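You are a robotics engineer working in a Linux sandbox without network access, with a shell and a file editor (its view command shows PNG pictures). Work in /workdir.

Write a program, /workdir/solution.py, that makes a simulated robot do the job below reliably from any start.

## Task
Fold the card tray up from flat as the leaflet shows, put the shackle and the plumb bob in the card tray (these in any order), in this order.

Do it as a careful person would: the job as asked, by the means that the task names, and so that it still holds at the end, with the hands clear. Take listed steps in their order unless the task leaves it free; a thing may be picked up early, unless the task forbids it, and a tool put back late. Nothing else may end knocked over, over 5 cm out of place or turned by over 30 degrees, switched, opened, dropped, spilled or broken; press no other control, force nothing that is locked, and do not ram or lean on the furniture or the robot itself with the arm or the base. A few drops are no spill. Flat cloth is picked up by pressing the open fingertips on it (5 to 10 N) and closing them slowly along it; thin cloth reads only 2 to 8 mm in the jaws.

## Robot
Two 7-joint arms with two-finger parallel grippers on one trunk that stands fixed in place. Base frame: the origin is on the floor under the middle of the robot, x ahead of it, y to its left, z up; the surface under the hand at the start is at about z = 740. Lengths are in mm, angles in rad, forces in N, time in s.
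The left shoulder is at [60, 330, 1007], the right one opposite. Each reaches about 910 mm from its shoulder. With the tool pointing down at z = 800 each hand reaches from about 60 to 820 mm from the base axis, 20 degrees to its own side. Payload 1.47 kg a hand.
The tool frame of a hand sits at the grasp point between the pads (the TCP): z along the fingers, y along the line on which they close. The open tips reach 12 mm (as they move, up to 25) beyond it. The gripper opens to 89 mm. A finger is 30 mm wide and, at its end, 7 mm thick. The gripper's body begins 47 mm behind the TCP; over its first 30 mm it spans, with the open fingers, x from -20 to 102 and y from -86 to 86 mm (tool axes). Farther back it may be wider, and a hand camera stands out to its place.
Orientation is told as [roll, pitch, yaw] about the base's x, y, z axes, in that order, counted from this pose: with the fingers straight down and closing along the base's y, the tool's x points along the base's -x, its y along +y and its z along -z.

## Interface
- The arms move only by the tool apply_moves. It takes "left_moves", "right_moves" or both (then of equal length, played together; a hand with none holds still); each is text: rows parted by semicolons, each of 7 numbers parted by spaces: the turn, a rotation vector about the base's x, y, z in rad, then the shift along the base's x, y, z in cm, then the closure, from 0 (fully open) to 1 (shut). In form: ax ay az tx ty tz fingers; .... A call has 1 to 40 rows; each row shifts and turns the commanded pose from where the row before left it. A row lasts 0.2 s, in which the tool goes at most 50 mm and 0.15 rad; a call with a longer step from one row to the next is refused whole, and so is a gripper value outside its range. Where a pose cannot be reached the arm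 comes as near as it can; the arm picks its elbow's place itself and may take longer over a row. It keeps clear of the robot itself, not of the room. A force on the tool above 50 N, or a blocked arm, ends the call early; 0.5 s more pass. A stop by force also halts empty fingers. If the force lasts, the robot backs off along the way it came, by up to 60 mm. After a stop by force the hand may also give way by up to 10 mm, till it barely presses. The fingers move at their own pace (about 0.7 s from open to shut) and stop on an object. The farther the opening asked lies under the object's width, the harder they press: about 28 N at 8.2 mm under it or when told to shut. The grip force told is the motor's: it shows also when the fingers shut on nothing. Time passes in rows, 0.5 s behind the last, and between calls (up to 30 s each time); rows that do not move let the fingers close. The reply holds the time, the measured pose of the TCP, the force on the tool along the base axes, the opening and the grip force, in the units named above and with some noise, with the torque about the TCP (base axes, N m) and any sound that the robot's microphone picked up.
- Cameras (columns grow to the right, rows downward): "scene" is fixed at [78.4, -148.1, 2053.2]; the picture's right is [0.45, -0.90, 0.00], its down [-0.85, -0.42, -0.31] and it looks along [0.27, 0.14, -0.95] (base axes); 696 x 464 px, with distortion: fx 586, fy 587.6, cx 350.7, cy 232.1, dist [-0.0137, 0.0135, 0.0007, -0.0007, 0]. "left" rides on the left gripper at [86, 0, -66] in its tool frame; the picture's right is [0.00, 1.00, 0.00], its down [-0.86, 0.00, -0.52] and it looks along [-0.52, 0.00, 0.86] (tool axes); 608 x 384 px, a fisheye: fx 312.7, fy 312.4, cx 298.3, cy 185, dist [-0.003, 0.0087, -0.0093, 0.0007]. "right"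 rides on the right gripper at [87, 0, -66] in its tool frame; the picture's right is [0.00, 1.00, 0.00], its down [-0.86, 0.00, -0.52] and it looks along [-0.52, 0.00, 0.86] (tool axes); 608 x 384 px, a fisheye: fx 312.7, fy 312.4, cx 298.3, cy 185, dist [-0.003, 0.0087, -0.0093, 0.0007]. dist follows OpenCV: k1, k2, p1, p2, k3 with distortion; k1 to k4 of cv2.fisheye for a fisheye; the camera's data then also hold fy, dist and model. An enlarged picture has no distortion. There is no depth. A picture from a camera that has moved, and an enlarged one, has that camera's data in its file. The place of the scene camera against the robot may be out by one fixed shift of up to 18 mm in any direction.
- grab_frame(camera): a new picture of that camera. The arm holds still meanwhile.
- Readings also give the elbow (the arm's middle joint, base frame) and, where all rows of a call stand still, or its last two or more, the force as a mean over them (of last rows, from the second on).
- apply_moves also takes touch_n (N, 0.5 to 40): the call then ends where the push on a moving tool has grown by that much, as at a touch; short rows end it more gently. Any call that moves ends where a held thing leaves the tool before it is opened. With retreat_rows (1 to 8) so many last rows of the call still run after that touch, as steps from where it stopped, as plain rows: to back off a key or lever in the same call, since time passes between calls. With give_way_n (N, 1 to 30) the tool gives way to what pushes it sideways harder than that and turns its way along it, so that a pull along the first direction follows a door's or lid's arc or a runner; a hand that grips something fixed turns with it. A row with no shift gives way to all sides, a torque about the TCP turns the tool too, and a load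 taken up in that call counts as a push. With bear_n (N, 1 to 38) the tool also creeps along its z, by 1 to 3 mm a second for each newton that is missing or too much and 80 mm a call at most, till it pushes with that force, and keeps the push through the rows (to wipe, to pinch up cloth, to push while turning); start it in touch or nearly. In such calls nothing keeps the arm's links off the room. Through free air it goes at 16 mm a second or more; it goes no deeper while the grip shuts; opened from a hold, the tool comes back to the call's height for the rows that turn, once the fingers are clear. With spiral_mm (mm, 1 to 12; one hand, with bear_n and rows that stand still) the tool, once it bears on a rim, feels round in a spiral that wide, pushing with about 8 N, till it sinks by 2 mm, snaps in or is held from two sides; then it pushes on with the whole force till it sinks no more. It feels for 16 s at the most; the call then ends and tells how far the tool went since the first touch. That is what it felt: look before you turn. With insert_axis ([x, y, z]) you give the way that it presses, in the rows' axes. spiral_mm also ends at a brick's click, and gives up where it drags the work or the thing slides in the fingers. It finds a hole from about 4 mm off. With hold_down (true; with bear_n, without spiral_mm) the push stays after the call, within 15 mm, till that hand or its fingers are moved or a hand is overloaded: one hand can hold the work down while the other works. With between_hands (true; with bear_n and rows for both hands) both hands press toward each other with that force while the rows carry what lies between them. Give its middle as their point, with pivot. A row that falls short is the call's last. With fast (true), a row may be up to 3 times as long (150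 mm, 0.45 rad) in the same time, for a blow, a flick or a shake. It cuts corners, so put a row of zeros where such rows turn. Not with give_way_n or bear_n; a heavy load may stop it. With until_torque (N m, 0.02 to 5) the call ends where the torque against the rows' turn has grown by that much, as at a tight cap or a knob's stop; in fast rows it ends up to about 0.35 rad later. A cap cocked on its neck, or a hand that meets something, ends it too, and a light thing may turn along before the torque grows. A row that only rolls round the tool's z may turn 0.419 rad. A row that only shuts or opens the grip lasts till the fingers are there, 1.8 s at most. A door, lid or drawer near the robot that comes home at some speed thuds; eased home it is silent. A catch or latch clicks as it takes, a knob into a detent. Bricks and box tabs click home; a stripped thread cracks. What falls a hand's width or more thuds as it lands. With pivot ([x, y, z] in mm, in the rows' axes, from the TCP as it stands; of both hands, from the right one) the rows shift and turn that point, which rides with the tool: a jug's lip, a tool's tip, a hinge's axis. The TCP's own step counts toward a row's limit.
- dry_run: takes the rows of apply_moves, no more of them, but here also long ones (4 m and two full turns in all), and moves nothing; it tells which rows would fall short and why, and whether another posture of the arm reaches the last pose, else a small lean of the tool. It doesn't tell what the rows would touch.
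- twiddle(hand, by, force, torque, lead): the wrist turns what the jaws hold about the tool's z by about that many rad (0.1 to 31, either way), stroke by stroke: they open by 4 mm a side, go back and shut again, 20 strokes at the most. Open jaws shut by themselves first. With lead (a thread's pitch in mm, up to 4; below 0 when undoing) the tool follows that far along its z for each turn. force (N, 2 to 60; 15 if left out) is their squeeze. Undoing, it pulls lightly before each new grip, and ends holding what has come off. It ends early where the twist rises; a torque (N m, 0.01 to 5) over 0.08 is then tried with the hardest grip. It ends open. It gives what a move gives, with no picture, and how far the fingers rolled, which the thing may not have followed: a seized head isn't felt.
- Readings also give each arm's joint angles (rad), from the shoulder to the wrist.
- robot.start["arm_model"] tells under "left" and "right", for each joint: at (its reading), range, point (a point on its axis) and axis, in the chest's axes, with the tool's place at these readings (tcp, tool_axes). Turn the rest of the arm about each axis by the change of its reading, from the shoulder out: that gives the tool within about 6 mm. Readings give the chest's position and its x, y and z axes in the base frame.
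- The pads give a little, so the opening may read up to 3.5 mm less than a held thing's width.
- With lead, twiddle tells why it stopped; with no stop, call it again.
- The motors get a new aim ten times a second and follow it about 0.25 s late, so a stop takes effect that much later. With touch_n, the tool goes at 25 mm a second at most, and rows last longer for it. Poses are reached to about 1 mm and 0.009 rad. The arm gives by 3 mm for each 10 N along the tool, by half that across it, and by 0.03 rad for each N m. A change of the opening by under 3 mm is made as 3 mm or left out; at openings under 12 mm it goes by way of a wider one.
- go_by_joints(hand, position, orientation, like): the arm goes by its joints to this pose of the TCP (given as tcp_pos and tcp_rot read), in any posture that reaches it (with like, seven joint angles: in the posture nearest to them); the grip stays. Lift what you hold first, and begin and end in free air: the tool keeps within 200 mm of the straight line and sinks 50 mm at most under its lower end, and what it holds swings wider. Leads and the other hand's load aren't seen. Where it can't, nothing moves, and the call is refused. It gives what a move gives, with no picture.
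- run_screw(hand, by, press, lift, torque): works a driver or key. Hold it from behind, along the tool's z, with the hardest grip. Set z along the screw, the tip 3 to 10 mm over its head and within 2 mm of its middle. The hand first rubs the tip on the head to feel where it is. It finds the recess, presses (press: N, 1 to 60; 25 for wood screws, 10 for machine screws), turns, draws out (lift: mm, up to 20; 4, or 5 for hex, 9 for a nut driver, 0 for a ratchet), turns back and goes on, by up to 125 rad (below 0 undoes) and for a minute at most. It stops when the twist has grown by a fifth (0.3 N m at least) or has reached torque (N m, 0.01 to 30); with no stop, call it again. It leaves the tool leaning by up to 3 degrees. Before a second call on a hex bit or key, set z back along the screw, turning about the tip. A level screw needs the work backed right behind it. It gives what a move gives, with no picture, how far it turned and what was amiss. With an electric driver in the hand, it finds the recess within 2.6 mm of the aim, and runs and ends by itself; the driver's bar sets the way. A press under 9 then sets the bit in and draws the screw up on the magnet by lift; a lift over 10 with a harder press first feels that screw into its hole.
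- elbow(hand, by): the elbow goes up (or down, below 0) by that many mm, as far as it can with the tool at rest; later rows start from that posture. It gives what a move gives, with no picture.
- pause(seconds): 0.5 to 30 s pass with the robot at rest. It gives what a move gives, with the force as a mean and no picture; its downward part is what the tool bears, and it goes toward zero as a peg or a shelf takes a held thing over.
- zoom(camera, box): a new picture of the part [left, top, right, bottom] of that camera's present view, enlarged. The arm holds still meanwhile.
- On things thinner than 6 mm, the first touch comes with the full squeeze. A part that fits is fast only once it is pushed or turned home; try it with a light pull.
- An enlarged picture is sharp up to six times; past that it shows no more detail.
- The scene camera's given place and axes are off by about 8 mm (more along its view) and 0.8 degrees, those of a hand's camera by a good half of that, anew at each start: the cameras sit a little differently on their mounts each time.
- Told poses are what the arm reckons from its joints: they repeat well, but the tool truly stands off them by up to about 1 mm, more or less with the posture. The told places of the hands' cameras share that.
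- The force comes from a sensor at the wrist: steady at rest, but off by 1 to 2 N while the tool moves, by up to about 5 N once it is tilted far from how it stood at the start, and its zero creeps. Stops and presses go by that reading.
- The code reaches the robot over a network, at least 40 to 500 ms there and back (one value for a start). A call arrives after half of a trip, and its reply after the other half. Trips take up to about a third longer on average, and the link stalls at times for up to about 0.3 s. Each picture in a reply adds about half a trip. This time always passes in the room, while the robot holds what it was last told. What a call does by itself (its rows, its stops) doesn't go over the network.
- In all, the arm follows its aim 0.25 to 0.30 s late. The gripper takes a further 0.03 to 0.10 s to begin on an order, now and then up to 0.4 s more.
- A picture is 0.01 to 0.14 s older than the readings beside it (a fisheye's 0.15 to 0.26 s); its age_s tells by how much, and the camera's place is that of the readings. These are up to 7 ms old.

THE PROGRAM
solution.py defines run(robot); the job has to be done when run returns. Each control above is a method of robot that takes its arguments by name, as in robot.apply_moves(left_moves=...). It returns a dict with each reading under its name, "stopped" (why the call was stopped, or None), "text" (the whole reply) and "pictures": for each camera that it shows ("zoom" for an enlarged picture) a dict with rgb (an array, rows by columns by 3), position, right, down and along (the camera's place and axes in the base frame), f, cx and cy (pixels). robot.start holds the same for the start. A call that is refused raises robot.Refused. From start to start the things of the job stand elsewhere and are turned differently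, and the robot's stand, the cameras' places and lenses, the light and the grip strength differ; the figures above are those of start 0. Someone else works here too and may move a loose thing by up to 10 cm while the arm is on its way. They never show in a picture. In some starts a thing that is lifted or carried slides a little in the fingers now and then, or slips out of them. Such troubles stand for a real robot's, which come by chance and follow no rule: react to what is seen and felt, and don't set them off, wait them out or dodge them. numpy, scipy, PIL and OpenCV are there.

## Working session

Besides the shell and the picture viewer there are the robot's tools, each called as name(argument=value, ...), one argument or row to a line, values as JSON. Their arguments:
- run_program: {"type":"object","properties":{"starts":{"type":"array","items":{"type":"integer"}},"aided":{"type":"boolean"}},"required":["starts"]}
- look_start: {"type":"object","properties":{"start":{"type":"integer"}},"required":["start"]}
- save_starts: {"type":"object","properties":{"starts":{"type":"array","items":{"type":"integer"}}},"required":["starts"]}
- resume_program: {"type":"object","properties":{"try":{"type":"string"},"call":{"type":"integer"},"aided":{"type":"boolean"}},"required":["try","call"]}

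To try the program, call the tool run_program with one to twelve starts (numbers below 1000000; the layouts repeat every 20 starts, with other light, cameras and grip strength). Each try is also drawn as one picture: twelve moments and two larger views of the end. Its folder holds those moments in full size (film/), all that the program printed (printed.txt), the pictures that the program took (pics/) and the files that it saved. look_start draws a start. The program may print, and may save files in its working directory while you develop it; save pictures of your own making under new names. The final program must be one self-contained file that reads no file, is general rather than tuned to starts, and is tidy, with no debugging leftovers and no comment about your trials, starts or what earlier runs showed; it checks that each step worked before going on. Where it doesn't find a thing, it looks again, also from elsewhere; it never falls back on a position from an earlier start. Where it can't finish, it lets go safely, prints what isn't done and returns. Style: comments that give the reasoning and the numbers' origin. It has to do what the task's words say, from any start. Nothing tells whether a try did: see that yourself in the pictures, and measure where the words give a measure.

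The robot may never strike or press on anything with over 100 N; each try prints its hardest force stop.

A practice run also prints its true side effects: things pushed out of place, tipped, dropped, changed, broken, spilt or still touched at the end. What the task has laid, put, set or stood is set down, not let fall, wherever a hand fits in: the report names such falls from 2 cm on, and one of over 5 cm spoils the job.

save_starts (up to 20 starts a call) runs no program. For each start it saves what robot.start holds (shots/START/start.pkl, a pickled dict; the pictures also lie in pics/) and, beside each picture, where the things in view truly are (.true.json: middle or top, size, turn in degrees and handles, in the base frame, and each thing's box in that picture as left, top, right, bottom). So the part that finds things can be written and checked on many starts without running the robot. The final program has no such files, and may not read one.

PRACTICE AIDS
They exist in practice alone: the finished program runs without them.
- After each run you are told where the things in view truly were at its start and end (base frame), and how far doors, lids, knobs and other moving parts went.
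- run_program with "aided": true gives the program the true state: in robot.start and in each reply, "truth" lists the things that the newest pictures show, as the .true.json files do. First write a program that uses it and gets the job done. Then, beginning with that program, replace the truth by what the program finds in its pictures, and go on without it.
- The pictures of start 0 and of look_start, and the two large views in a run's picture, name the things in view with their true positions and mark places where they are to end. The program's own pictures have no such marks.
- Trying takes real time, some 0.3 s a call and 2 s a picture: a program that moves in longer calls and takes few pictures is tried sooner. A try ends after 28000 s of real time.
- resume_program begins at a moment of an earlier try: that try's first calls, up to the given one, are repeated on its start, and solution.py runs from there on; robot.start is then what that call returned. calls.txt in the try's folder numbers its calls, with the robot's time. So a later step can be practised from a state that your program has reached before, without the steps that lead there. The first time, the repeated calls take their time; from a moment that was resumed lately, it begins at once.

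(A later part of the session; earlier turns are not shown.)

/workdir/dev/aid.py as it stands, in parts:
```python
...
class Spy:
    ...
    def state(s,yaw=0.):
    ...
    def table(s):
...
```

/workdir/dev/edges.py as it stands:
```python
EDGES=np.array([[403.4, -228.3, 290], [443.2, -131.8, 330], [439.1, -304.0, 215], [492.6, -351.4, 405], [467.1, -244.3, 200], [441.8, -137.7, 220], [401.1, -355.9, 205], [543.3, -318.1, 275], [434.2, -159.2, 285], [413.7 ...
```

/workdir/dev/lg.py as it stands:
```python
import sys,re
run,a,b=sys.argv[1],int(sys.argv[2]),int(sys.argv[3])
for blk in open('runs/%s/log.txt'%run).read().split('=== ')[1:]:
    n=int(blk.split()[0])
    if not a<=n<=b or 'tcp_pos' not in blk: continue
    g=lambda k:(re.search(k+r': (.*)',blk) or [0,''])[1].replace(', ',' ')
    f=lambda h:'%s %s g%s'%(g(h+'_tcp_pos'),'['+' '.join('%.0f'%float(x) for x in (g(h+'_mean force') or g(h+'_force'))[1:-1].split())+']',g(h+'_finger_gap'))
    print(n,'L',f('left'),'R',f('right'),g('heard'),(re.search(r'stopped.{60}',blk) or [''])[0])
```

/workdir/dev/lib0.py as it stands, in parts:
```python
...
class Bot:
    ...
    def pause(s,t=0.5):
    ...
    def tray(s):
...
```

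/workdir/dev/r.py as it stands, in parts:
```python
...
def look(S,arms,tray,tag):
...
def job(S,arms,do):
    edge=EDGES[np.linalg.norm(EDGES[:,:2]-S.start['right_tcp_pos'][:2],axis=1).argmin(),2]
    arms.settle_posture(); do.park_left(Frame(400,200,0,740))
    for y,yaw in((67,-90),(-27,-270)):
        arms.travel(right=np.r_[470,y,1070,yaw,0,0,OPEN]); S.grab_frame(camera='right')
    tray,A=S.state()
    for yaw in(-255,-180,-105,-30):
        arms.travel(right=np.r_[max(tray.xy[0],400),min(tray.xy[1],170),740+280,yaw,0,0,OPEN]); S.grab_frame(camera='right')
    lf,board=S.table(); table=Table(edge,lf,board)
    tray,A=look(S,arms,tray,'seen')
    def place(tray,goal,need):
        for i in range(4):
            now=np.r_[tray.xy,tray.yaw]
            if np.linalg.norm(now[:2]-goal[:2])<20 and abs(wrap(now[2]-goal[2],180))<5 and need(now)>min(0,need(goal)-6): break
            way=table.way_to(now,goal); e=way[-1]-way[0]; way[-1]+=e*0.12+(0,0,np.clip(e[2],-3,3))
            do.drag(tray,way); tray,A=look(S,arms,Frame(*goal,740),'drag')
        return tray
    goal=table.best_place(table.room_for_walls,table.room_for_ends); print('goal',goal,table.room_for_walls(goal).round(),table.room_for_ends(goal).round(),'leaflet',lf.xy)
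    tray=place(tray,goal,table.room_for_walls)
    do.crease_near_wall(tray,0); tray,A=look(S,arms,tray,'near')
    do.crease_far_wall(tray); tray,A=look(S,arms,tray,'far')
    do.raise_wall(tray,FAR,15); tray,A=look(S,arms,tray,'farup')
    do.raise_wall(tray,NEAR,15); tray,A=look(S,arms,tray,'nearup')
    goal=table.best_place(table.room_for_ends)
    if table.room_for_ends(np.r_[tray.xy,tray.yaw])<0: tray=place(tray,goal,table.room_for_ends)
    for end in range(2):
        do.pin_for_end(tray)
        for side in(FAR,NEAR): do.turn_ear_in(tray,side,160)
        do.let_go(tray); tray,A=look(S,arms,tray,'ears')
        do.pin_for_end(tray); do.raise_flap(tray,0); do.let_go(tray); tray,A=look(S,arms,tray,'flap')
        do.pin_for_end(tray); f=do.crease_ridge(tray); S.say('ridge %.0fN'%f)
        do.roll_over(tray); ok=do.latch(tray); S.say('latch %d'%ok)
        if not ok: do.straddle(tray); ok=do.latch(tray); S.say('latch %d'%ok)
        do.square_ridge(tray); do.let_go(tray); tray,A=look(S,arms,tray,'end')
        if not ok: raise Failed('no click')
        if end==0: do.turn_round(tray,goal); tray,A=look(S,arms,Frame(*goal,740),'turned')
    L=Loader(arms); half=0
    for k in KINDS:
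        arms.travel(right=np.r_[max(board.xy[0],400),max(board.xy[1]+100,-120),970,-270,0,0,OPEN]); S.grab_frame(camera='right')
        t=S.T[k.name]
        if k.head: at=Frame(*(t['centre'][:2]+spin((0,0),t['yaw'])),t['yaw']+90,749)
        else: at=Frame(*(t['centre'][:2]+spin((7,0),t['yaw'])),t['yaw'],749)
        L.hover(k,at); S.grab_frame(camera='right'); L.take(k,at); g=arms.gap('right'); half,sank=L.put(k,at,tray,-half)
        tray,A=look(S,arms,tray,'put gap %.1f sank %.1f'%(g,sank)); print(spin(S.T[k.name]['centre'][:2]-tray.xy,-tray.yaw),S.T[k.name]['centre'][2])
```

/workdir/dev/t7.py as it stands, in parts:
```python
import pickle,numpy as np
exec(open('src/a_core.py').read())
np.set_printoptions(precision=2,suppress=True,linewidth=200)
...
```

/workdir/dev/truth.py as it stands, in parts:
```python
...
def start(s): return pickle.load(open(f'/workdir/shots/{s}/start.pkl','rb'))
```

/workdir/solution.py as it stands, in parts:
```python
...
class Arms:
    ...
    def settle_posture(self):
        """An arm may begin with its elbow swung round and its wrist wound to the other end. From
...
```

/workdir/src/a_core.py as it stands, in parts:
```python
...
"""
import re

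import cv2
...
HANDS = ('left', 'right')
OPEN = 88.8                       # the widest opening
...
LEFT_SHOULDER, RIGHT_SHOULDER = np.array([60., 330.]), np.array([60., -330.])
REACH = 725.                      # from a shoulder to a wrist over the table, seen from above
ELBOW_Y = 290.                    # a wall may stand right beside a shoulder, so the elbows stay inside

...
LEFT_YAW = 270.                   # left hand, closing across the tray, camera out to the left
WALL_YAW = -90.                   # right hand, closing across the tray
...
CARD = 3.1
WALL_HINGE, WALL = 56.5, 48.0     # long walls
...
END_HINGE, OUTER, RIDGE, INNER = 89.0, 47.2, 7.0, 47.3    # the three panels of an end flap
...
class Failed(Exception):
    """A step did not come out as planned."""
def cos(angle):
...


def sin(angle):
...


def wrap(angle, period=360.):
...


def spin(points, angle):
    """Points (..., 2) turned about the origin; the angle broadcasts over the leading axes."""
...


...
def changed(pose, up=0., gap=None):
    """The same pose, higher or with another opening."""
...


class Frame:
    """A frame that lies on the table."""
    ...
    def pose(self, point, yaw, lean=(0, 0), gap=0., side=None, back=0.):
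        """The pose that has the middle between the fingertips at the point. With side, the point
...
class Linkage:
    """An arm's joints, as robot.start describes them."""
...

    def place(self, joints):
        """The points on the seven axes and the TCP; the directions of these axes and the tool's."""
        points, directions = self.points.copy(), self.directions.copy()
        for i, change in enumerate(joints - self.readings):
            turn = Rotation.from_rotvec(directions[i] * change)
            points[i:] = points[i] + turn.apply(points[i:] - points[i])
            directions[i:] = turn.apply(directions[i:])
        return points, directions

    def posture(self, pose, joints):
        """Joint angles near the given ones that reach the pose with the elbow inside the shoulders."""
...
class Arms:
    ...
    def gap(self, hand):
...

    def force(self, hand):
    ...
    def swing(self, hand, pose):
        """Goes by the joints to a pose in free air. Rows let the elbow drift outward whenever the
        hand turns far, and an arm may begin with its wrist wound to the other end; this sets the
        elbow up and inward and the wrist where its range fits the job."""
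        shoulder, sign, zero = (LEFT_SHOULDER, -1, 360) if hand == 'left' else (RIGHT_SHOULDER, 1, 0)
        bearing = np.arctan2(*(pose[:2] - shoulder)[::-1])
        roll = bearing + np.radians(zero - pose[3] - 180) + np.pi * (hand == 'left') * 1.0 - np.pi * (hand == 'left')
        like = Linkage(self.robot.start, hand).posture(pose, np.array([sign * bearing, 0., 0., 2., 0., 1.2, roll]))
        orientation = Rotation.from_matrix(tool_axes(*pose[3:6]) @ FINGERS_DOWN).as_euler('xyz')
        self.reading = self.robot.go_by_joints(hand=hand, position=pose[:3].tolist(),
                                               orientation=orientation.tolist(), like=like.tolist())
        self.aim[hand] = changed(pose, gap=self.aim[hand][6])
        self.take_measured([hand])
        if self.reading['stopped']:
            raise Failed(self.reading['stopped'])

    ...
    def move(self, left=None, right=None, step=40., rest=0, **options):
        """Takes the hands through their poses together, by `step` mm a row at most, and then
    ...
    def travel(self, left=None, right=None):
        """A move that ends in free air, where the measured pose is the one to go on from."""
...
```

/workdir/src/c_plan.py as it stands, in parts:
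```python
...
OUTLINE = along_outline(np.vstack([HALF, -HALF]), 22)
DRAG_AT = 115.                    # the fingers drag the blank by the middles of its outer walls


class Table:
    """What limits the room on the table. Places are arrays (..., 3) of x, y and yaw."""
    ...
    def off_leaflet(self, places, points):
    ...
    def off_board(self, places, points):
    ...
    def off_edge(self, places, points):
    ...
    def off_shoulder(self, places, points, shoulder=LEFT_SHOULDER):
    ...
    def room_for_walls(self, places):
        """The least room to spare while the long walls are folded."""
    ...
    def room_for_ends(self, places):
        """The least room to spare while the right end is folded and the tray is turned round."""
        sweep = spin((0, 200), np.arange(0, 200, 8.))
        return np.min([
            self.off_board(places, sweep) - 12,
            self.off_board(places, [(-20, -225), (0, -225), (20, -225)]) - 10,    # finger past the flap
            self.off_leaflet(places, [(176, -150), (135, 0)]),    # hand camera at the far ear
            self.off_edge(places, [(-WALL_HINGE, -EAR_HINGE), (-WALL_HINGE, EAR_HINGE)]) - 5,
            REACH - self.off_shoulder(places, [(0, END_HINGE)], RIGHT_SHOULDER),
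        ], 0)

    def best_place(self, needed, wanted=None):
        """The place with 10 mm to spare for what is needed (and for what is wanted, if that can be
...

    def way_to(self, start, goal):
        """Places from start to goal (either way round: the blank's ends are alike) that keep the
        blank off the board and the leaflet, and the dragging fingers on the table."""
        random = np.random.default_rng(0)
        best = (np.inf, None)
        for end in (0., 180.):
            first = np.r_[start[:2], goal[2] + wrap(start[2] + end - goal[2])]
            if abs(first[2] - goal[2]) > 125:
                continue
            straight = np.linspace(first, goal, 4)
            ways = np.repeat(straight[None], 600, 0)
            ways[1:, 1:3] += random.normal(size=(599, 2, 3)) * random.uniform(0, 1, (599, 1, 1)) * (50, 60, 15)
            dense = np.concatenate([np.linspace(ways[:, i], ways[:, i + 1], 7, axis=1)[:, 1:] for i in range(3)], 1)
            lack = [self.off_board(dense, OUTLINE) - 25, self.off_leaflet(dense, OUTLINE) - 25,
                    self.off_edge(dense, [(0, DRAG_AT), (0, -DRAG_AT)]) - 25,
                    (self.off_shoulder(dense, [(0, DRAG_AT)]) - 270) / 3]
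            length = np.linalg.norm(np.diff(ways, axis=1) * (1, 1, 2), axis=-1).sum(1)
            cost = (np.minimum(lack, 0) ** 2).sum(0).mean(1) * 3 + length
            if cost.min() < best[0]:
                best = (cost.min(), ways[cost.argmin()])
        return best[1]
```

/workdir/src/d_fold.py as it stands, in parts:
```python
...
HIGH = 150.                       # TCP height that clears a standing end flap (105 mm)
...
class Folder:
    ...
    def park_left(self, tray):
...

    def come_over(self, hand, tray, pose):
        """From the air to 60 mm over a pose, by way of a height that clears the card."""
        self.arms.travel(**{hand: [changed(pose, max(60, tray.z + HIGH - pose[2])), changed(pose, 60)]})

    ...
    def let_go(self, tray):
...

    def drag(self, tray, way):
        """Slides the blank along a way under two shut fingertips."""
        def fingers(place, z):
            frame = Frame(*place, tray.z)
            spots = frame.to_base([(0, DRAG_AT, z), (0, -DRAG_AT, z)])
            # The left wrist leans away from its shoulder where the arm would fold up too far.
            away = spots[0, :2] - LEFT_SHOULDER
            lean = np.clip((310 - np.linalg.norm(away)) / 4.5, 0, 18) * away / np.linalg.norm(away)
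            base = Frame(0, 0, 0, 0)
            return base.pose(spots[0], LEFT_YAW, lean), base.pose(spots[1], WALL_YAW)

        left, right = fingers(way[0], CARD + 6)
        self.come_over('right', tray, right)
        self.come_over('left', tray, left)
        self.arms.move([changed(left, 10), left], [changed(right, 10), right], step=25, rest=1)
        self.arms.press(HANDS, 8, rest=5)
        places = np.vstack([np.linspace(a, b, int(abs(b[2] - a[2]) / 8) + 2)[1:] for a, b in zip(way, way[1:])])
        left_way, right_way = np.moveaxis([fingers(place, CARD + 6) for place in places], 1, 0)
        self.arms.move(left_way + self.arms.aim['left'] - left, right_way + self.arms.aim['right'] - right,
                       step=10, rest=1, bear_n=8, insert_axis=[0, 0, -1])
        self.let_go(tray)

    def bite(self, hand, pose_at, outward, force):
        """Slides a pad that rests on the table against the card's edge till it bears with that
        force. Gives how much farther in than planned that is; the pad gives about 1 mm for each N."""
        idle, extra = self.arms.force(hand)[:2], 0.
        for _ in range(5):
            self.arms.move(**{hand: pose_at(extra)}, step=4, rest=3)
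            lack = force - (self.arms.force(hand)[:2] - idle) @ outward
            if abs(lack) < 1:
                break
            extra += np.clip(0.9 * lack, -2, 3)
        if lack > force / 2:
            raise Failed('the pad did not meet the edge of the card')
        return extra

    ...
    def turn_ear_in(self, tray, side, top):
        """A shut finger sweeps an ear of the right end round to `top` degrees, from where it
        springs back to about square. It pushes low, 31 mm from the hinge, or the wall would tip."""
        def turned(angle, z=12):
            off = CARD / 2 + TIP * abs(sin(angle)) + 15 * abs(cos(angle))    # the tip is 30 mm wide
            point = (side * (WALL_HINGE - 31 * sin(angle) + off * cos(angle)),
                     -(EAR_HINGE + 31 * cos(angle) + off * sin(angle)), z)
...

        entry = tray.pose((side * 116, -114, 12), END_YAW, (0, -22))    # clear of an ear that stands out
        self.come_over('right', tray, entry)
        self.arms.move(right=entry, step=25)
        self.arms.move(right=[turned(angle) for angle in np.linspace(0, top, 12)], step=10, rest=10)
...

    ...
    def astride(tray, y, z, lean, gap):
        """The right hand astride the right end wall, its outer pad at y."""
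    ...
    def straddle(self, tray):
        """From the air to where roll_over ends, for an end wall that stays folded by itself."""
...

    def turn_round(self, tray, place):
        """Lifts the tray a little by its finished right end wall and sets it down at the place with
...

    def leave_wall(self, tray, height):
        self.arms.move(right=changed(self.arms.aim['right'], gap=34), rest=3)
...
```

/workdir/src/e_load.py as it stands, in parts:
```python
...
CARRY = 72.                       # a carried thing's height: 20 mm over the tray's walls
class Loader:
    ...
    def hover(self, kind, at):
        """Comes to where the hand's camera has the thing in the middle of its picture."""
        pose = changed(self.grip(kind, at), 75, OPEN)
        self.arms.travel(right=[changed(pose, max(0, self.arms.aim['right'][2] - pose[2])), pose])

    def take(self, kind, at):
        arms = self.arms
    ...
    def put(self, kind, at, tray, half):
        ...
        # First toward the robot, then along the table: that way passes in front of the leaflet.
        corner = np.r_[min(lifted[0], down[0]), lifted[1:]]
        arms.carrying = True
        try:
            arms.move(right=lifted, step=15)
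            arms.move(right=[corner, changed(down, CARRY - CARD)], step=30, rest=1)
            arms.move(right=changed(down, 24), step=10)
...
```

```bash
cd /workdir; python3 - <<'E'
p='src/a_core.py'; s=open(p).read()
s=s.replace("ELBOW_Y = 290. ","ELBOW_Y = 315. ")
s=s.replace("""        shoulder, sign, zero = (LEFT_SHOULDER, -1, 360) if hand == 'left' else (RIGHT_SHOULDER, 1, 0)
        bearing = np.arctan2(*(pose[:2] - shoulder)[::-1])
        roll = bearing + np.radians(zero - pose[3] - 180) + np.pi * (hand == 'left') * 1.0 - np.pi * (hand == 'left')
        like = Linkage(self.robot.start, hand).posture(pose, np.array([sign * bearing, 0., 0., 2., 0., 1.2, roll]))
""","""        shoulder, sign = (LEFT_SHOULDER, -1) if hand == 'left' else (RIGHT_SHOULDER, 1)
        bearing = np.arctan2(*(pose[:2] - shoulder)[::-1])
        plain = np.array([sign * bearing, 0., 0., 2., 0., 1.2, sign * (bearing - np.radians(pose[3])) - np.pi])
        like = Linkage(self.robot.start, hand).posture(pose, plain)
""")
open(p,'w').write(s)

p='src/c_plan.py'; s=open(p).read()
s=s.replace("""DRAG_AT = 115.                    # the fingers drag the blank by the middles of its outer walls
""","""NOTCH = np.array([54., 138.])     # the inside corner between an ear's end and the flap's side
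""")
a=s.index("    def way_to")
s=s[:a]+'''    def way_to(self, start, goal):
        """Places from start to goal (either way round: the blank's ends are alike) that keep the
        blank off the board and the leaflet, and the side of the notch that the left hand takes."""
        random = np.random.default_rng(0)
        choices = []
        for end, side in itertools.product((0., 180.), (1, -1)):
            first = np.r_[start[:2], goal[2] + wrap(start[2] + end - goal[2])]
            if abs(first[2] - goal[2]) > 125:
                continue
            ways = np.repeat(np.linspace(first, goal, 4)[None], 400, 0)
            ways[1:, 1:3] += random.normal(size=(399, 2, 3)) * random.uniform(0, 1, (399, 1, 1)) * (50, 60, 15)
            dense = np.concatenate([np.linspace(ways[:, i], ways[:, i + 1], 7, axis=1)[:, i > 0:] for i in range(3)], 1)
            left = (NOTCH + 14) * (side, 1)
            fingers = [left, -left]
            lack = [self.off_board(dense, OUTLINE) - 20, self.off_board(dense, fingers) - 30,
                    self.off_leaflet(dense, OUTLINE) - 20, self.off_leaflet(dense, fingers) - 50,
                    self.off_edge(dense, [(0, 0)]) - 55, (self.off_edge(dense, fingers) - 20) / 8,
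                    (self.off_shoulder(dense, [left]) - 285) / 2,
                    (self.off_shoulder(dense, [-left], RIGHT_SHOULDER) - 285) / 2,
                    REACH - self.off_shoulder(dense, [left]), REACH - self.off_shoulder(dense, [-left], RIGHT_SHOULDER)]
            length = np.linalg.norm(np.diff(ways, axis=1) * (1, 1, 2), axis=-1).sum(1)
            cost = (np.minimum(lack, 0) ** 2).sum(0).mean(1) * 5 + length
            choices.append((cost.min(), side, ways[cost.argmin()]))
        return min(choices, key=lambda choice: choice[0])[1:]
'''
open(p,'w').write(s)

p='src/a_core.py'; s=open(p).read()
s=s.replace("import re\n","import itertools\nimport re\n")
open(p,'w').write(s)

p='src/d_fold.py'; s=open(p).read()
a=s.index("    def drag("); b=s.index("    def bite(")
s=s[:a]+'''    def slide(self, tray, table, goal):
        """Slides the flat blank to the goal. Fingertips on top of it grip it hardly better than the
        table does, so they stand in two opposite notches of its outline, 1.2 mm over the table."""
        def fingers(place, play, z):
            frame = Frame(*place, tray.z)
            along, across = abs(cos(place[2])), abs(sin(place[2]))
            # Shut fingers are 30 by 16 mm at the card's height.
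            spot = (NOTCH + play + (8 * along + 15 * across, 15 * along + 8 * across)) * (side, 1)
            return (frame.pose((*spot, z), LEFT_YAW - place[2]), frame.pose((*-spot, z), WALL_YAW - place[2]))

        def go(*stations, **options):
            self.arms.move(*np.moveaxis([fingers(*station) for station in stations], 1, 0), **options)

        side, way = table.way_to(np.r_[tray.xy, tray.yaw], goal)
        left, right = fingers(way[0], 7, 1.2)
        self.come_over('right', tray, right)
        self.come_over('left', tray, left)
        go((way[0], 7, 12), step=25, rest=1)
        go((way[0], 7, 1.2), step=4, rest=2)
        if max(self.arms.force(hand)[2] for hand in HANDS) > 5:
            raise Failed('a finger came down on the blank')
        go((way[0], 1.5, 1.2), step=3)
        go(*[(place, 1.5, 1.2) for a, b in zip(way, way[1:])
             for place in np.linspace(a, b, int(abs(b[2] - a[2]) / 4) + 2)[1:]], step=10, rest=1)
        go((way[-1], 5, 1.2), step=4)
        self.let_go(tray)

'''+s[b:]
s=s.replace('''    def come_over(self, hand, tray, pose):
        """From the air to 60 mm over a pose, by way of a height that clears the card."""
        self.arms.travel(**{hand: [changed(pose, max(60, tray.z + HIGH - pose[2])), changed(pose, 60)]})''','''    def come_over(self, hand, tray, pose, height=HIGH):
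        """From the air to 60 mm over a pose, by way of a height that clears the card."""
        self.arms.travel(**{hand: [changed(pose, max(60, tray.z + height - pose[2])), changed(pose, 60)]})''')
s=s.replace("self.come_over('right', tray, entry)\n","self.come_over('right', tray, entry, 105)\n")
a=s.index("    def turn_round("); b=s.index("    def leave_wall(")
s=s[:a]+'''    def carry(self, tray, grip, place):
        """Lifts the tray a little by the wall that the right hand is astride of, and sets it down
        at the place. The creases are far stiffer than the card is heavy."""
        arms = self.arms
        arms.move(right=grip, step=2, rest=4)
        if not 1 < arms.gap('right') < 14:
            raise Failed('the fingers did not close on the wall')
        held_at = spin(grip[:2] - tray.xy, -tray.yaw)
        way = np.linspace(np.r_[tray.xy, tray.yaw], place, 25)
        poses = [np.r_[at[:2] + spin(held_at, at[2]), grip[2] + 10, grip[3] + at[2] - tray.yaw, grip[4:]] for at in way]
        arms.move(right=poses[0], step=5)
        arms.move(right=poses, rest=2)
        arms.move(right=changed(poses[-1], -10), step=3, rest=1)
        self.leave_wall(tray, HIGH)

    def shift(self, tray, place):
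        """Moves the tray by its far wall, which is the first to stand."""
        grip = tray.pose((WALL_HINGE, 0, 18), WALL_YAW, gap=40)
        self.come_over('right', tray, grip)
        self.arms.move(right=grip, step=10)
        self.carry(tray, changed(grip, gap=0), place)

    def turn_round(self, tray, place):
        """Sets the tray down at the place with its finished right end to the left."""
        self.straddle(tray)
        self.arms.move(right=self.astride(tray, 90.5, 12, 0, 16), step=2, rest=2)
        self.carry(tray, self.astride(tray, 88, 12, 0, 5), place + (0, 0, 180))

'''+s[b:]
open(p,'w').write(s)

p='src/c_plan.py'; s=open(p).read()
s=s.replace("""            REACH - self.off_shoulder(places, [(0, END_HINGE)], RIGHT_SHOULDER),
""","""            REACH - self.off_shoulder(places, [(0, END_HINGE)], RIGHT_SHOULDER),
            self.off_shoulder(places, [(-116, -114)], RIGHT_SHOULDER) - 395,      # right elbow at the near ear
""")
open(p,'w').write(s)

p='src/e_load.py'; s=open(p).read()
s=s.replace("""        pose = changed(self.grip(kind, at), 75, OPEN)
        self.arms.travel(right=[changed(pose, max(0, self.arms.aim['right'][2] - pose[2])), pose])
""","""        pose = changed(self.grip(kind, at), 75, OPEN)
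        self.arms.swing('right', changed(pose, 60))
        self.arms.travel(right=pose)
""")
s=s.replace("""        corner = np.r_[min(lifted[0], down[0]), lifted[1:]]
""","""        # The hand turns only over the tray, where that can't take its elbow outward.
        over = changed(down, CARRY - CARD)
        way = [np.r_[min(lifted[0], down[0]), lifted[1:]], np.r_[over[:3], lifted[3:]], over]
""")
s=s.replace("arms.move(right=[corner, changed(down, CARRY - CARD)], step=30, rest=1)","arms.move(right=way, step=30, rest=1)")
open(p,'w').write(s)

p='dev/r.py'; s=open(p).read()
a=s.index("    arms.settle_posture()"); b=s.index("    tray,A=S.state()\n")
s=s[:a]+"""    arms.swing('left',np.r_[360,420,1050,LEFT_YAW,0,0,0.]); do.park_left(Frame(400,200,0,740))
    for y,yaw in((67,-90),(-27,-270)):
        arms.swing('right',np.r_[470,y,1070,yaw,0,0,OPEN]); S.pause(seconds=.5); S.grab_frame(camera='right')
"""+s[b:]
a=s.index("    def place("); b=s.index("    goal=table.best_place(table.room_for_walls,")
s=s[:a]+s[b:]
s=s.replace("    tray=place(tray,goal,table.room_for_walls)\n","    do.slide(tray,table,goal); tray,A=look(S,arms,Frame(*goal,740),'slid')\n")
s=s.replace("tray=place(tray,goal,table.room_for_ends)","do.shift(tray,goal); tray,A=look(S,arms,Frame(*goal,740),'shifted')")
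s=s.replace("arms.travel(right=np.r_[max(board.xy[0],400),max(board.xy[1]+100,-120),970,-270,0,0,OPEN]); S.grab","arms.swing('right',np.r_[max(board.xy[0],400),board.xy[1]+50,970,-270,0,0,OPEN]); S.pause(seconds=.5); S.grab")
open(p,'w').write(s)
E
cat > dev/t9.py <<'E'
import numpy as np,time
exec(open('src/a_core.py').read()); exec(open('src/c_plan.py').read()); exec(open('dev/edges.py').read())
np.set_printoptions(precision=0,suppress=True,linewidth=200)
D={3:((572,41,-110),(666,-280,88),None),4:((434,123,94),(509,-175,21),(653,266,-85)),5:((394,151,176),(376,-145,-87),(745,163,-87)),6:((354,-24,-109),(404,-305,132),(691,62,-105)),7:((437,122,173),(469,-264,-51),None),11:((329,248,-115),(409,-191,-43),(637,274,-103)),12:((402,146,-49),(418,-168,21),(663,239,-78)),16:((415,184,40),(407,-135,-155),(676,98,-101)),1:((533,151,149),(470,-193,2),None)}
for i,(c,b,l) in D.items():
    lf=Frame(*(np.array(l[:2])+spin((96.5,0),l[2]-90)),l[2]+90,740) if l else Frame(780,0,0,740)
    T=Table(EDGES[i,2],lf,Frame(*b,740)); t=time.process_time()
    g=T.best_place(T.room_for_walls,T.room_for_ends); e=T.best_place(T.room_for_ends); side,w=T.way_to(np.array([c[0],c[1],c[2]-90.]),g)
    left=(NOTCH+14)*(side,1)
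    print(i,g,T.room_for_walls(g).round(),T.room_for_ends(g).round(),e,T.room_for_ends(e).round(),side,w.ravel(),'sh',T.off_shoulder(w,[left]).min().round(),'edge',T.off_edge(w,[left,-left]).min().round(),'lf',T.off_leaflet(w,[left,-left]).min().round(),'%.1fs'%(time.process_time()-t))
E
python3 dev/t9.py; ./mk src/a_core.py src/c_plan.py src/d_fold.py src/e_load.py dev/aid.py dev/edges.py dev/r.py
```

```text
3 [505. 145.   4.] 12.0 11.0 [485. 150.   4.] 13.0 1 [572.  41. -20. 550.  76. -12. 527. 110.  -4. 505. 145.   4.] sh 503.0 edge 43.0 lf 92.0 0.7s
4 [380. 155.   4.] 12.0 12.0 [390. 155.   0.] 13.0 1 [434. 123.   4. 399. 168.   0. 400. 151.   2. 380. 155.   4.] sh 378.0 edge 123.0 lf 63.0 0.6s
5 [440. 165.   4.] 36.0 11.0 [440. 165.   4.] 11.0 1 [394. 151. -94. 409. 156. -61. 425. 160. -29. 440. 165.   4.] sh 437.0 edge 23.0 lf 73.0 0.7s
6 [395. 175.   0.] 24.0 10.0 [395. 175.   0.] 10.0 -1 [354. -24. -19. 391.  77. -22. 395. 114. -16. 395. 175.   0.] sh 267.0 edge 122.0 lf 114.0 0.6s
7 [440. 150.   4.] 77.0 44.0 [440. 150.   4.] 44.0 -1 [437. 122. -97. 439. 131. -63. 439. 140. -30. 440. 150.   4.] sh 303.0 edge 3.0 lf 184.0 0.7s
11 [330. 165.   8.] 10.0 -40.0 [310. 210.  -4.] 10.0 1 [329. 248. -25. 329. 221. -14. 330. 193.  -3. 330. 165.   8.] sh 316.0 edge 8.0 lf 100.0 0.6s
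12 [380. 195.   4.] 9.0 11.0 [405. 200.   4.] 11.0 1 [402. 146.  41. 399. 169.  28. 388. 182.  16. 380. 195.   4.] sh 295.0 edge 173.0 lf 101.0 0.6s
16 [365. 225.  16.] 10.0 5.0 [370. 225.   0.] 10.0 1 [415. 184. -50. 351. 213. -14. 361. 207.   4. 365. 225.  16.] sh 334.0 edge 43.0 lf 28.0 0.8s
1 [440. 165.   4.] 22.0 13.0 [440. 165.   4.] 13.0 1 [533. 151.  59. 502. 156.  41. 471. 160.  22. 440. 165.   4.] sh 380.0 edge 53.0 lf 152.0 0.7s
```

run_program(
  starts=[5,11,16,7],
  aided=true,
)

```text
start 5: the program ran to its end; ended at 142 s after 55 calls; force stops 1, the hardest at 63 N; side effects: none; picture: runs/044_start5/film.png
truly, at the start (base frame, mm): card tray middle [394.0, 151.0, 741.0], turned 176.0 degrees; shackle middle [430.0, -142.0, 759.0], turned -87.0 degrees; card tray inside top [393.0, 147.0, 743.0], turned 176.0 degrees; plumb bob middle [321.0, -148.0, 761.0], turned -7.0 degrees; card tray left front ear middle [508.0, 222.0, 741.0], turned to -0.0 degrees (shut 90.0, open 0.0); goods board middle [376.0, -145.0, 744.0], turned -87.0 degrees; card tray front wall middle [399.0, 232.0, 741.0], turned to -0.0 degrees (shut 90.0, open 0.0); card tray left outer wall middle [506.0, 143.0, 741.0], turned to 0.0 degrees (shut 90.0, open 0.0); card tray left wall top middle [533.0, 141.0, 741.0], turned to -0.0 degrees (shut 90.0, open 0.0); card tray left inner wall middle [560.0, 139.0, 741.0], turned to -0.0 degrees (shut 90.0, open 0.0); card tray left back ear middle [497.0, 64.0, 741.0], turned to 0.0 degrees (shut 90.0, open 0.0); card tray back wall middle [388.0, 71.0, 741.0], turned to -0.0 degrees (shut 90.0, open 0.0); card tray right front ear middle [290.0, 238.0, 741.0], turned to -0.0 degrees (shut 90.0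, open 0.0); card tray right outer wall middle [281.0, 159.0, 741.0], turned to -0.0 degrees (shut 90.0, open 0.0); leaflet middle [745.0, 163.0, 873.0], turned -87.0 degrees; card tray right wall top middle [254.0, 161.0, 741.0], turned to -0.0 degrees (shut 90.0, open 0.0)
truly, at the end (base frame, mm): card tray middle [449.0, 149.0, 741.0], turned -130.0 degrees; shackle middle [430.0, -142.0, 759.0], turned -87.0 degrees; card tray inside top [452.0, 147.0, 743.0], turned -130.0 degrees; plumb bob middle [321.0, -148.0, 761.0], turned -7.0 degrees; card tray front wall middle [389.0, 200.0, 751.0], turned to 22.7 degrees (shut 90.0, open 0.0); card tray right front ear middle [320.0, 115.0, 750.0], turned to 0.1 degrees (shut 90.0, open 0.0); card tray left front ear middle [460.0, 283.0, 750.0], turned to 0.0 degrees (shut 90.0, open 0.0); card tray right outer wall middle [377.0, 63.0, 742.0], turned to 0.9 degrees (shut 90.0, open 0.0); card tray left outer wall middle [522.0, 235.0, 742.0], turned to 0.9 degrees (shut 90.0, open 0.0); card tray left wall top middle [539.0, 256.0, 742.0], turned to -0.0 degrees (shut 90.0, open 0.0); card tray right wall top middle [359.0, 42.0, 742.0], turned to -0.0 degrees (shut 90.0, open 0.0); card tray left inner wall middle [557.0, 277.0, 743.0], turned to 0.0 degrees (shut 90.0, open 0.0); card tray back wall middle [511.0, 97.0, 742.0], turned to 0.7 degrees (shut 90.0, open 0.0); card tray right inner wall middle [342.0, 21.0, 743.0], turned to 0.0 degrees (shut 90.0, open 0.0); card tray right back ear middle [440.0, 14.0, 742.0], turned to 0.0 degrees (shut 90.0, open 0.0); card tray left back ear middle [580.0, 182.0, 742.0], turned to 0.0 degrees (shut 90.0, open 0.0)
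truly, parts that move: card tray left front ear turns from 90 (shut) to 0 (open) degrees: -0 at the start, -0 to 0.1 on the way, 0 at the end; card tray front wall turns from 90 (shut) to 0 (open) degrees: -0 at the start, -0 to 64.1 on the way, 22.7 at the end; card tray left outer wall turns from 90 (shut) to 0 (open) degrees: 0 at the start, 0 to 2.5 on the way, 0.9 at the end; card tray left wall top turns from 90 (shut) to 0 (open) degrees: -0 at the start, -0 to -0 on the way, -0 at the end; card tray left inner wall turns from 90 (shut) to 0 (open) degrees: -0 at the start, -0 to -0 on the way, 0 at the end; card tray left back ear turns from 90 (shut) to 0 (open) degrees: 0 at the start, 0 to 0 on the way, 0 at the end; card tray back wall turns from 90 (shut) to 0 (open) degrees: -0 at the start, -0 to 5.9 on the way, 0.7 at the end; card tray right front ear turns from 90 (shut) to 0 (open) degrees: -0 at the start, -0 to 0.1 on the way, 0.1 at the end
20 seen @394,151/86 W-0,-0 elb-344
goal [440. 165.   4.] 36.0 11.0 leaflet [648.6 157.9]
34 slid @452,146/-39 W0,0
55 FAILED stopped in row 9 (right hand): the force on the tool passed its limit at 63 N (the readings are from after the stop) (hand on the other arm); the comm @449,149/-40 W1,23

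start 11: the program ran to its end; ended at 124 s after 59 calls; force stops 0; side effects: none; picture: runs/044_start11/film.png
truly, at the start (base frame, mm): card tray middle [329.0, 248.0, 741.0], turned -115.0 degrees; shackle middle [445.0, -151.0, 759.0], turned -43.0 degrees; card tray inside top [333.0, 246.0, 743.0], turned -115.0 degrees; plumb bob middle [371.0, -232.0, 761.0], turned 37.0 degrees; card tray back wall middle [403.0, 214.0, 741.0], turned to -0.0 degrees (shut 90.0, open 0.0); leaflet middle [637.0, 274.0, 873.0], turned -103.0 degrees; goods board middle [409.0, -191.0, 744.0], turned -43.0 degrees; card tray left back ear middle [448.0, 313.0, 741.0], turned to 0.0 degrees (shut 90.0, open 0.0); card tray right back ear middle [355.0, 115.0, 741.0], turned to -0.0 degrees (shut 90.0, open 0.0); card tray left outer wall middle [377.0, 350.0, 741.0], turned to 0.0 degrees (shut 90.0, open 0.0); card tray right outer wall middle [282.0, 146.0, 741.0], turned to 0.0 degrees (shut 90.0, open 0.0); card tray left wall top middle [389.0, 374.0, 741.0], turned to -0.0 degrees (shut 90.0, open 0.0); card tray front wall middle [256.0, 282.0, 741.0], turned to -0.0 degrees (shut 90.0, open 0.0); card tray right wall top middle [270.0, 121.0, 741.0], turned to -0.0 degrees (shut 90.0, open 0.0); card tray left inner wall middle [400.0, 399.0, 741.0], turned to -0.0 degrees (shut 90.0, open 0.0); card tray left front ear middle [304.0, 380.0, 741.0], turned to -0.0 degrees (shut 90.0, open 0.0)
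truly, at the end (base frame, mm): card tray middle [315.0, 197.0, 741.0], turned -99.0 degrees; shackle middle [445.0, -151.0, 759.0], turned -43.0 degrees; card tray inside top [319.0, 196.0, 743.0], turned -99.0 degrees; plumb bob middle [371.0, -232.0, 761.0], turned 37.0 degrees; card tray front wall middle [237.0, 209.0, 751.0], turned to 22.7 degrees (shut 90.0, open 0.0); card tray right front ear middle [221.0, 101.0, 750.0], turned to 0.1 degrees (shut 90.0, open 0.0); card tray left front ear middle [255.0, 317.0, 750.0], turned to 0.1 degrees (shut 90.0, open 0.0); card tray right outer wall middle [298.0, 85.0, 742.0], turned to 0.9 degrees (shut 90.0, open 0.0); card tray left outer wall middle [332.0, 308.0, 742.0], turned to 0.9 degrees (shut 90.0, open 0.0); card tray right wall top middle [293.0, 58.0, 742.0], turned to -0.0 degrees (shut 90.0, open 0.0); card tray left wall top middle [337.0, 335.0, 742.0], turned to -0.0 degrees (shut 90.0, open 0.0); card tray back wall middle [395.0, 184.0, 742.0], turned to 0.8 degrees (shut 90.0, open 0.0); card tray right inner wall middle [289.0, 32.0, 743.0], turned to -0.0 degrees (shut 90.0, open 0.0); card tray left inner wall middle [341.0, 361.0, 743.0], turned to 0.0 degrees (shut 90.0, open 0.0); card tray right back ear middle [376.0, 76.0, 742.0], turned to -0.0 degrees (shut 90.0, open 0.0); card tray left back ear middle [410.0, 292.0, 742.0], turned to 0.0 degrees (shut 90.0, open 0.0)
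truly, parts that move: card tray back wall turns from 90 (shut) to 0 (open) degrees: -0 at the start, -0 to 6.1 on the way, 0.8 at the end; card tray left back ear turns from 90 (shut) to 0 (open) degrees: 0 at the start, 0 to 0 on the way, 0 at the end; card tray right back ear turns from 90 (shut) to 0 (open) degrees: -0 at the start, -0 to -0 on the way, -0 at the end; card tray left outer wall turns from 90 (shut) to 0 (open) degrees: 0 at the start, 0 to 2.3 on the way, 0.9 at the end; card tray right outer wall turns from 90 (shut) to 0 (open) degrees: 0 at the start, 0 to 2.4 on the way, 0.9 at the end; card tray left wall top turns from 90 (shut) to 0 (open) degrees: -0 at the start, -0 to -0 on the way, -0 at the end; card tray front wall turns from 90 (shut) to 0 (open) degrees: -0 at the start, -0 to 63.7 on the way, 22.7 at the end; card tray right wall top turns from 90 (shut) to 0 (open) degrees: -0 at the start, -0 to -0 on the way, -0 at the end
20 seen @329,248/-25 W-0,-0 elb-296
goal [330. 165.   8.] 10.0 -40.0 leaflet [543.  295.7]
33 slid @318,195/-9 W0,0 J4<2.8 elb-308
58 near @315,197/-9 W1,23
59 FAILED right hand out of reach, approached as far as the arm can: row 12 (row 12: the arm would meet the other arm; short by 11.0 mm and 0.087 rad) @315,197/-9 W1,23

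start 16: the program ran to its end; ended at 139 s after 68 calls; force stops 0; side effects: card tray front is still touched; card tray back is still touched; picture: runs/044_start16/film.png
truly, at the start (base frame, mm): card tray middle [415.0, 184.0, 741.0], turned 40.0 degrees; shackle middle [430.0, -184.0, 759.0], turned -155.0 degrees; card tray inside top [413.0, 188.0, 743.0], turned 40.0 degrees; plumb bob middle [384.0, -85.0, 761.0], turned -75.0 degrees; card tray back wall middle [363.0, 246.0, 741.0], turned to -0.0 degrees (shut 90.0, open 0.0); card tray front wall middle [467.0, 123.0, 741.0], turned to -0.0 degrees (shut 90.0, open 0.0); card tray right outer wall middle [501.0, 257.0, 741.0], turned to 0.0 degrees (shut 90.0, open 0.0); goods board middle [407.0, -135.0, 744.0], turned -155.0 degrees; leaflet middle [676.0, 98.0, 873.0], turned -101.0 degrees; card tray right back ear middle [448.0, 316.0, 741.0], turned to -0.0 degrees (shut 90.0, open 0.0); card tray left outer wall middle [329.0, 112.0, 741.0], turned to 0.0 degrees (shut 90.0, open 0.0); card tray right wall top middle [522.0, 275.0, 741.0], turned to -0.0 degrees (shut 90.0, open 0.0); card tray right front ear middle [550.0, 195.0, 741.0], turned to -0.0 degrees (shut 90.0, open 0.0); card tray left back ear middle [281.0, 174.0, 741.0], turned to 0.0 degrees (shut 90.0, open 0.0); card tray left front ear middle [383.0, 53.0, 741.0], turned to -0.0 degrees (shut 90.0, open 0.0); card tray left wall top middle [309.0, 94.0, 741.0], turned to -0.0 degrees (shut 90.0, open 0.0)
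truly, at the end (base frame, mm): card tray middle [414.0, 212.0, 782.0], turned 65.0 degrees; shackle middle [430.0, -184.0, 759.0], turned -155.0 degrees; card tray inside top [413.0, 213.0, 786.0], turned 65.0 degrees; plumb bob middle [384.0, -85.0, 761.0], turned -75.0 degrees; card tray front wall middle [472.0, 185.0, 742.0], turned to 44.9 degrees (shut 90.0, open 0.0); card tray back wall middle [380.0, 228.0, 846.0], turned to 48.6 degrees (shut 90.0, open 0.0); card tray right front ear middle [517.0, 284.0, 742.0], turned to 0.1 degrees (shut 90.0, open 0.0); card tray left back ear middle [333.0, 129.0, 845.0], turned to 0.1 degrees (shut 90.0, open 0.0); card tray left front ear middle [424.0, 86.0, 742.0], turned to 0.1 degrees (shut 90.0, open 0.0); card tray right back ear middle [427.0, 327.0, 845.0], turned to 0.1 degrees (shut 90.0, open 0.0); card tray right outer wall middle [463.0, 314.0, 782.0], turned to 1.2 degrees (shut 90.0, open 0.0); card tray left outer wall middle [367.0, 110.0, 782.0], turned to 0.9 degrees (shut 90.0, open 0.0); card tray right wall top middle [475.0, 338.0, 783.0], turned to -0.0 degrees (shut 90.0, open 0.0); card tray left wall top middle [356.0, 85.0, 783.0], turned to -0.0 degrees (shut 90.0, open 0.0); card tray right inner wall middle [486.0, 362.0, 783.0], turned to 0.1 degrees (shut 90.0, open 0.0); card tray left inner wall middle [344.0, 61.0, 783.0], turned to 0.0 degrees (shut 90.0, open 0.0)
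truly, parts that move: card tray back wall turns from 90 (shut) to 0 (open) degrees: -0 at the start, -0 to 64.3 on the way, 48.6 at the end; card tray front wall turns from 90 (shut) to 0 (open) degrees: -0 at the start, -0 to 44.9 on the way, 44.9 at the end; card tray right outer wall turns from 90 (shut) to 0 (open) degrees: 0 at the start, 0 to 2.3 on the way, 1.2 at the end; card tray right back ear turns from 90 (shut) to 0 (open) degrees: -0 at the start, -0 to 0.1 on the way, 0.1 at the end; card tray left outer wall turns from 90 (shut) to 0 (open) degrees: 0 at the start, 0 to 2.4 on the way, 0.9 at the end; card tray right wall top turns from 90 (shut) to 0 (open) degrees: -0 at the start, -0 to -0 on the way, -0 at the end; card tray right front ear turns from 90 (shut) to 0 (open) degrees: -0 at the start, -0 to 0.1 on the way, 0.1 at the end; card tray left back ear turns from 90 (shut) to 0 (open) degrees: 0 at the start, 0 to 0.1 on the way, 0.1 at the end
20 seen @415,184/-50 W-0,-0 elb-300
goal [365. 225.  16.] 10.0 5.0 leaflet [581.3 116.4]
33 slid @401,216/-25 W0,0
59 near @399,219/-25 W1,23
68 FAILED right hand out of reach, approached as far as the arm can: row 8 (row 8: the arm would meet the other arm; short by 4.0 mm and 0.0 rad) @414,212/-25 W45,49

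start 7: the program ran to its end; ended at 88 s after 42 calls; force stops 0; side effects: card tray front is still touched; picture: runs/044_start7/film.png
truly, at the start (base frame, mm): card tray middle [437.0, 122.0, 741.0], turned 173.0 degrees; shackle middle [510.0, -230.0, 759.0], turned -51.0 degrees; card tray inside top [436.0, 118.0, 743.0], turned 173.0 degrees; plumb bob middle [426.0, -299.0, 761.0], turned 29.0 degrees; card tray front wall middle [447.0, 202.0, 741.0], turned to -0.0 degrees (shut 90.0, open 0.0); goods board middle [469.0, -264.0, 744.0], turned -51.0 degrees; card tray right front ear middle [338.0, 214.0, 741.0], turned to -0.0 degrees (shut 90.0, open 0.0); card tray right outer wall middle [325.0, 136.0, 741.0], turned to -0.0 degrees (shut 90.0, open 0.0); card tray back wall middle [426.0, 42.0, 741.0], turned to -0.0 degrees (shut 90.0, open 0.0); card tray left front ear middle [555.0, 186.0, 741.0], turned to -0.0 degrees (shut 90.0, open 0.0); card tray left outer wall middle [548.0, 107.0, 741.0], turned to 0.0 degrees (shut 90.0, open 0.0); card tray right wall top middle [298.0, 139.0, 741.0], turned to -0.0 degrees (shut 90.0, open 0.0); card tray left wall top middle [575.0, 104.0, 741.0], turned to -0.0 degrees (shut 90.0, open 0.0); card tray right back ear middle [318.0, 57.0, 741.0], turned to -0.0 degrees (shut 90.0, open 0.0); card tray right inner wall middle [271.0, 143.0, 741.0], turned to -0.0 degrees (shut 90.0, open 0.0); card tray left back ear middle [535.0, 29.0, 741.0], turned to 0.0 degrees (shut 90.0, open 0.0)
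truly, at the end (base frame, mm): card tray middle [453.0, 118.0, 742.0], turned -177.0 degrees; shackle middle [510.0, -230.0, 759.0], turned -51.0 degrees; card tray inside top [453.0, 114.0, 743.0], turned -177.0 degrees; plumb bob middle [426.0, -299.0, 761.0], turned 29.0 degrees; card tray front wall middle [448.0, 199.0, 741.0], turned to 0.0 degrees (shut 90.0, open 0.0); card tray left front ear middle [558.0, 204.0, 742.0], turned to 0.1 degrees (shut 90.0, open 0.0); card tray right front ear middle [339.0, 191.0, 742.0], turned to 0.1 degrees (shut 90.0, open 0.0); card tray left outer wall middle [565.0, 125.0, 742.0], turned to 0.0 degrees (shut 90.0, open 0.0); card tray right outer wall middle [341.0, 111.0, 742.0], turned to 0.0 degrees (shut 90.0, open 0.0); card tray left wall top middle [593.0, 126.0, 742.0], turned to -0.0 degrees (shut 90.0, open 0.0); card tray right wall top middle [314.0, 110.0, 742.0], turned to -0.0 degrees (shut 90.0, open 0.0); card tray back wall middle [458.0, 38.0, 742.0], turned to -0.0 degrees (shut 90.0, open 0.0); card tray left inner wall middle [620.0, 128.0, 742.0], turned to -0.0 degrees (shut 90.0, open 0.0); card tray right inner wall middle [287.0, 108.0, 742.0], turned to -0.0 degrees (shut 90.0, open 0.0); card tray left back ear middle [567.0, 46.0, 742.0], turned to 0.0 degrees (shut 90.0, open 0.0); card tray right back ear middle [349.0, 32.0, 742.0], turned to 0.0 degrees (shut 90.0, open 0.0)
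truly, parts that move: card tray front wall turns from 90 (shut) to 0 (open) degrees: -0 at the start, -0 to -0 on the way, 0 at the end; card tray right front ear turns from 90 (shut) to 0 (open) degrees: -0 at the start, -0 to 0.1 on the way, 0.1 at the end; card tray right outer wall turns from 90 (shut) to 0 (open) degrees: -0 at the start, -0 to -0 on the way, 0 at the end; card tray back wall turns from 90 (shut) to 0 (open) degrees: -0 at the start, -0 to -0 on the way, -0 at the end; card tray left front ear turns from 90 (shut) to 0 (open) degrees: -0 at the start, -0 to 0.1 on the way, 0.1 at the end; card tray left outer wall turns from 90 (shut) to 0 (open) degrees: 0 at the start, 0 to 0 on the way, 0 at the end; card tray right wall top turns from 90 (shut) to 0 (open) degrees: -0 at the start, -0 to -0 on the way, -0 at the end; card tray left wall top turns from 90 (shut) to 0 (open) degrees: -0 at the start, -0 to -0 on the way, -0 at the end
20 seen @437,122/83 W-0,-0 elb-456
goal [440. 150.   4.] 77.0 44.0 leaflet [800.   0.]
34 slid @453,117/-87 W-0,-0 J4<2.8
42 FAILED left hand out of reach, approached as far as the arm can: row 3 (row 3: the arm would meet the other arm; short by 13.0 mm and 0.052 rad) @453,118/-87 W-0,0
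```

```bash
cd /workdir; for s in 5 11 7; do python3 dev/lg.py 044_start$s 21 30 | cut -c1-200; echo; done; ls runs/044_start5/film; grep -v '^$' runs/044_start5/calls.txt | sed -n 22,31p | cut -c1-100
```

```text
21 L [359.9 500.0 969.9] [-0 0 0] g0.0 R [245.3 238.5 826.6] [0 0 -1] g0.0  
22 L [542.1 63.4 826.1] [0 0 -0] g0.0 R [245.3 238.6 826.9] [0 -0 -1] g0.0  
23 L [541.8 63.2 777.3] [0 0 0] g0.0 R [245.9 238.2 776.7] [0 -0 -1] g0.0  
24 L [541.5 63.2 765.8] [0 0 0] g0.0 R [245.8 238.4 765.9] [0 -0 -0] g0.0  
25 L [537.2 69.3 766.3] [0 0 0] g0.0 R [251.1 231.6 765.5] [0 -0 -1] g0.0  
26 L [548.8 282.2 767.1] [0 -1 4] g0.0 R [307.3 40.0 767.2] [-1 1 2] g0.0  
27 L [493.2 324.8 766.0] [0 0 0] g0.0 R [387.5 4.9 767.1] [-1 0 3] g0.0  
28 L [497.0 328.0 766.1] [-0 0 0] g0.0 R [385.4 1.4 767.2] [1 0 2] g0.0  
29 L [496.3 328.3 890.2] [-0 0 1] g0.0 R [382.9 1.3 890.2] [-0 -0 -0] g0.0  
30 L [360.1 450.6 969.6] [-1 0 0] g0.0 R [383.0 1.4 890.2] [-0 -0 -1] g0.0  

21 L [360.2 500.2 969.5] [-0 0 0] g0.0 R [192.0 132.6 825.2] [-0 0 -0] g0.0  
22 L [465.1 362.5 826.5] [0 0 -0] g0.0 R [191.9 132.6 825.2] [-0 0 0] g0.0  
23 L [465.1 363.6 776.2] [-0 0 0] g0.0 R [193.2 132.4 776.2] [0 0 0] g0.0  
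24 L [464.9 363.4 765.5] [-0 -0 -0] g0.0 R [193.0 132.2 765.7] [0 0 0] g0.0  
25 L [458.0 360.0 765.8] [-0 -0 -0] g0.0 R [200.2 135.9 766.3] [0 -0 0] g0.0  
26 L [374.0 328.6 767.4] [2 1 5] g0.0 R [286.5 1.7 767.5] [-1 2 4] g0.0  
27 L [374.7 330.3 767.1] [-2 -4 7] g0.0 R [285.0 -1.8 767.3] [1 2 3] g0.0  
28 L [376.2 332.4 889.6] [-1 -0 0] g0.0 R [283.3 -2.5 890.0] [-0 -0 0] g0.0  
29 L [359.6 548.0 969.5] [-0 1 -0] g0.0 R [283.3 -2.4 890.2] [0 0 0] g0.0  
30 L [359.7 547.8 969.4] [-0 0 0] g0.0 R [279.9 165.8 969.3] [0 0 0] g88.8  

21 L [359.9 500.1 969.9] [0 0 0] g0.0 R [274.6 64.8 826.1] [-0 0 -0] g0.0  
22 L [601.2 177.8 826.7] [0 0 -0] g0.0 R [274.6 64.7 826.2] [-0 0 -0] g0.0  
23 L [599.1 178.6 776.5] [-0 0 0] g0.0 R [273.9 65.9 776.3] [-0 0 0] g0.0  
24 L [599.8 178.5 765.5] [0 0 0] g0.0 R [274.2 65.5 766.5] [-0 0 0] g0.0  
25 L [593.5 174.0 766.4] [0 0 0] g0.0 R [279.7 70.0 765.8] [-0 0 -0] g0.0  
26 L [434.8 312.9 766.0] [0 0 -0] g0.0 R [444.4 -28.0 766.0] [0 0 -0] g0.0  
27 L [364.3 300.0 766.1] [0 0 0] g0.0 R [515.6 -0.4 766.2] [-0 0 0] g0.0  
28 L [360.6 304.1 765.9] [0 -0 -0] g0.0 R [519.4 -2.8 766.1] [0 -0 -0] g0.0  
29 L [360.0 303.3 889.7] [-0 -0 0] g0.0 R [518.8 -2.9 890.3] [-0 -0 0] g0.0  
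30 L [360.8 422.2 970.3] [0 0 0] g0.0 R [518.9 -3.0 890.2] [-0 0 0] g0.0  

00_0s.png
01_11s.png
02_23s.png
03_42s.png
04_57s.png
05_76s.png
06_81s.png
07_94s.png
08_106s.png
09_118s.png
10_133s.png
11_142s.png
22 55.4 s apply_moves
23 57.1 s apply_moves
24 59.1 s apply_moves
25 60.8 s apply_moves
26 70.0 s apply_moves
27 74.0 s apply_moves
28 75.5 s apply_moves
29 78.0 s apply_moves
30 80.7 s apply_moves
31 84.7 s apply_moves
```

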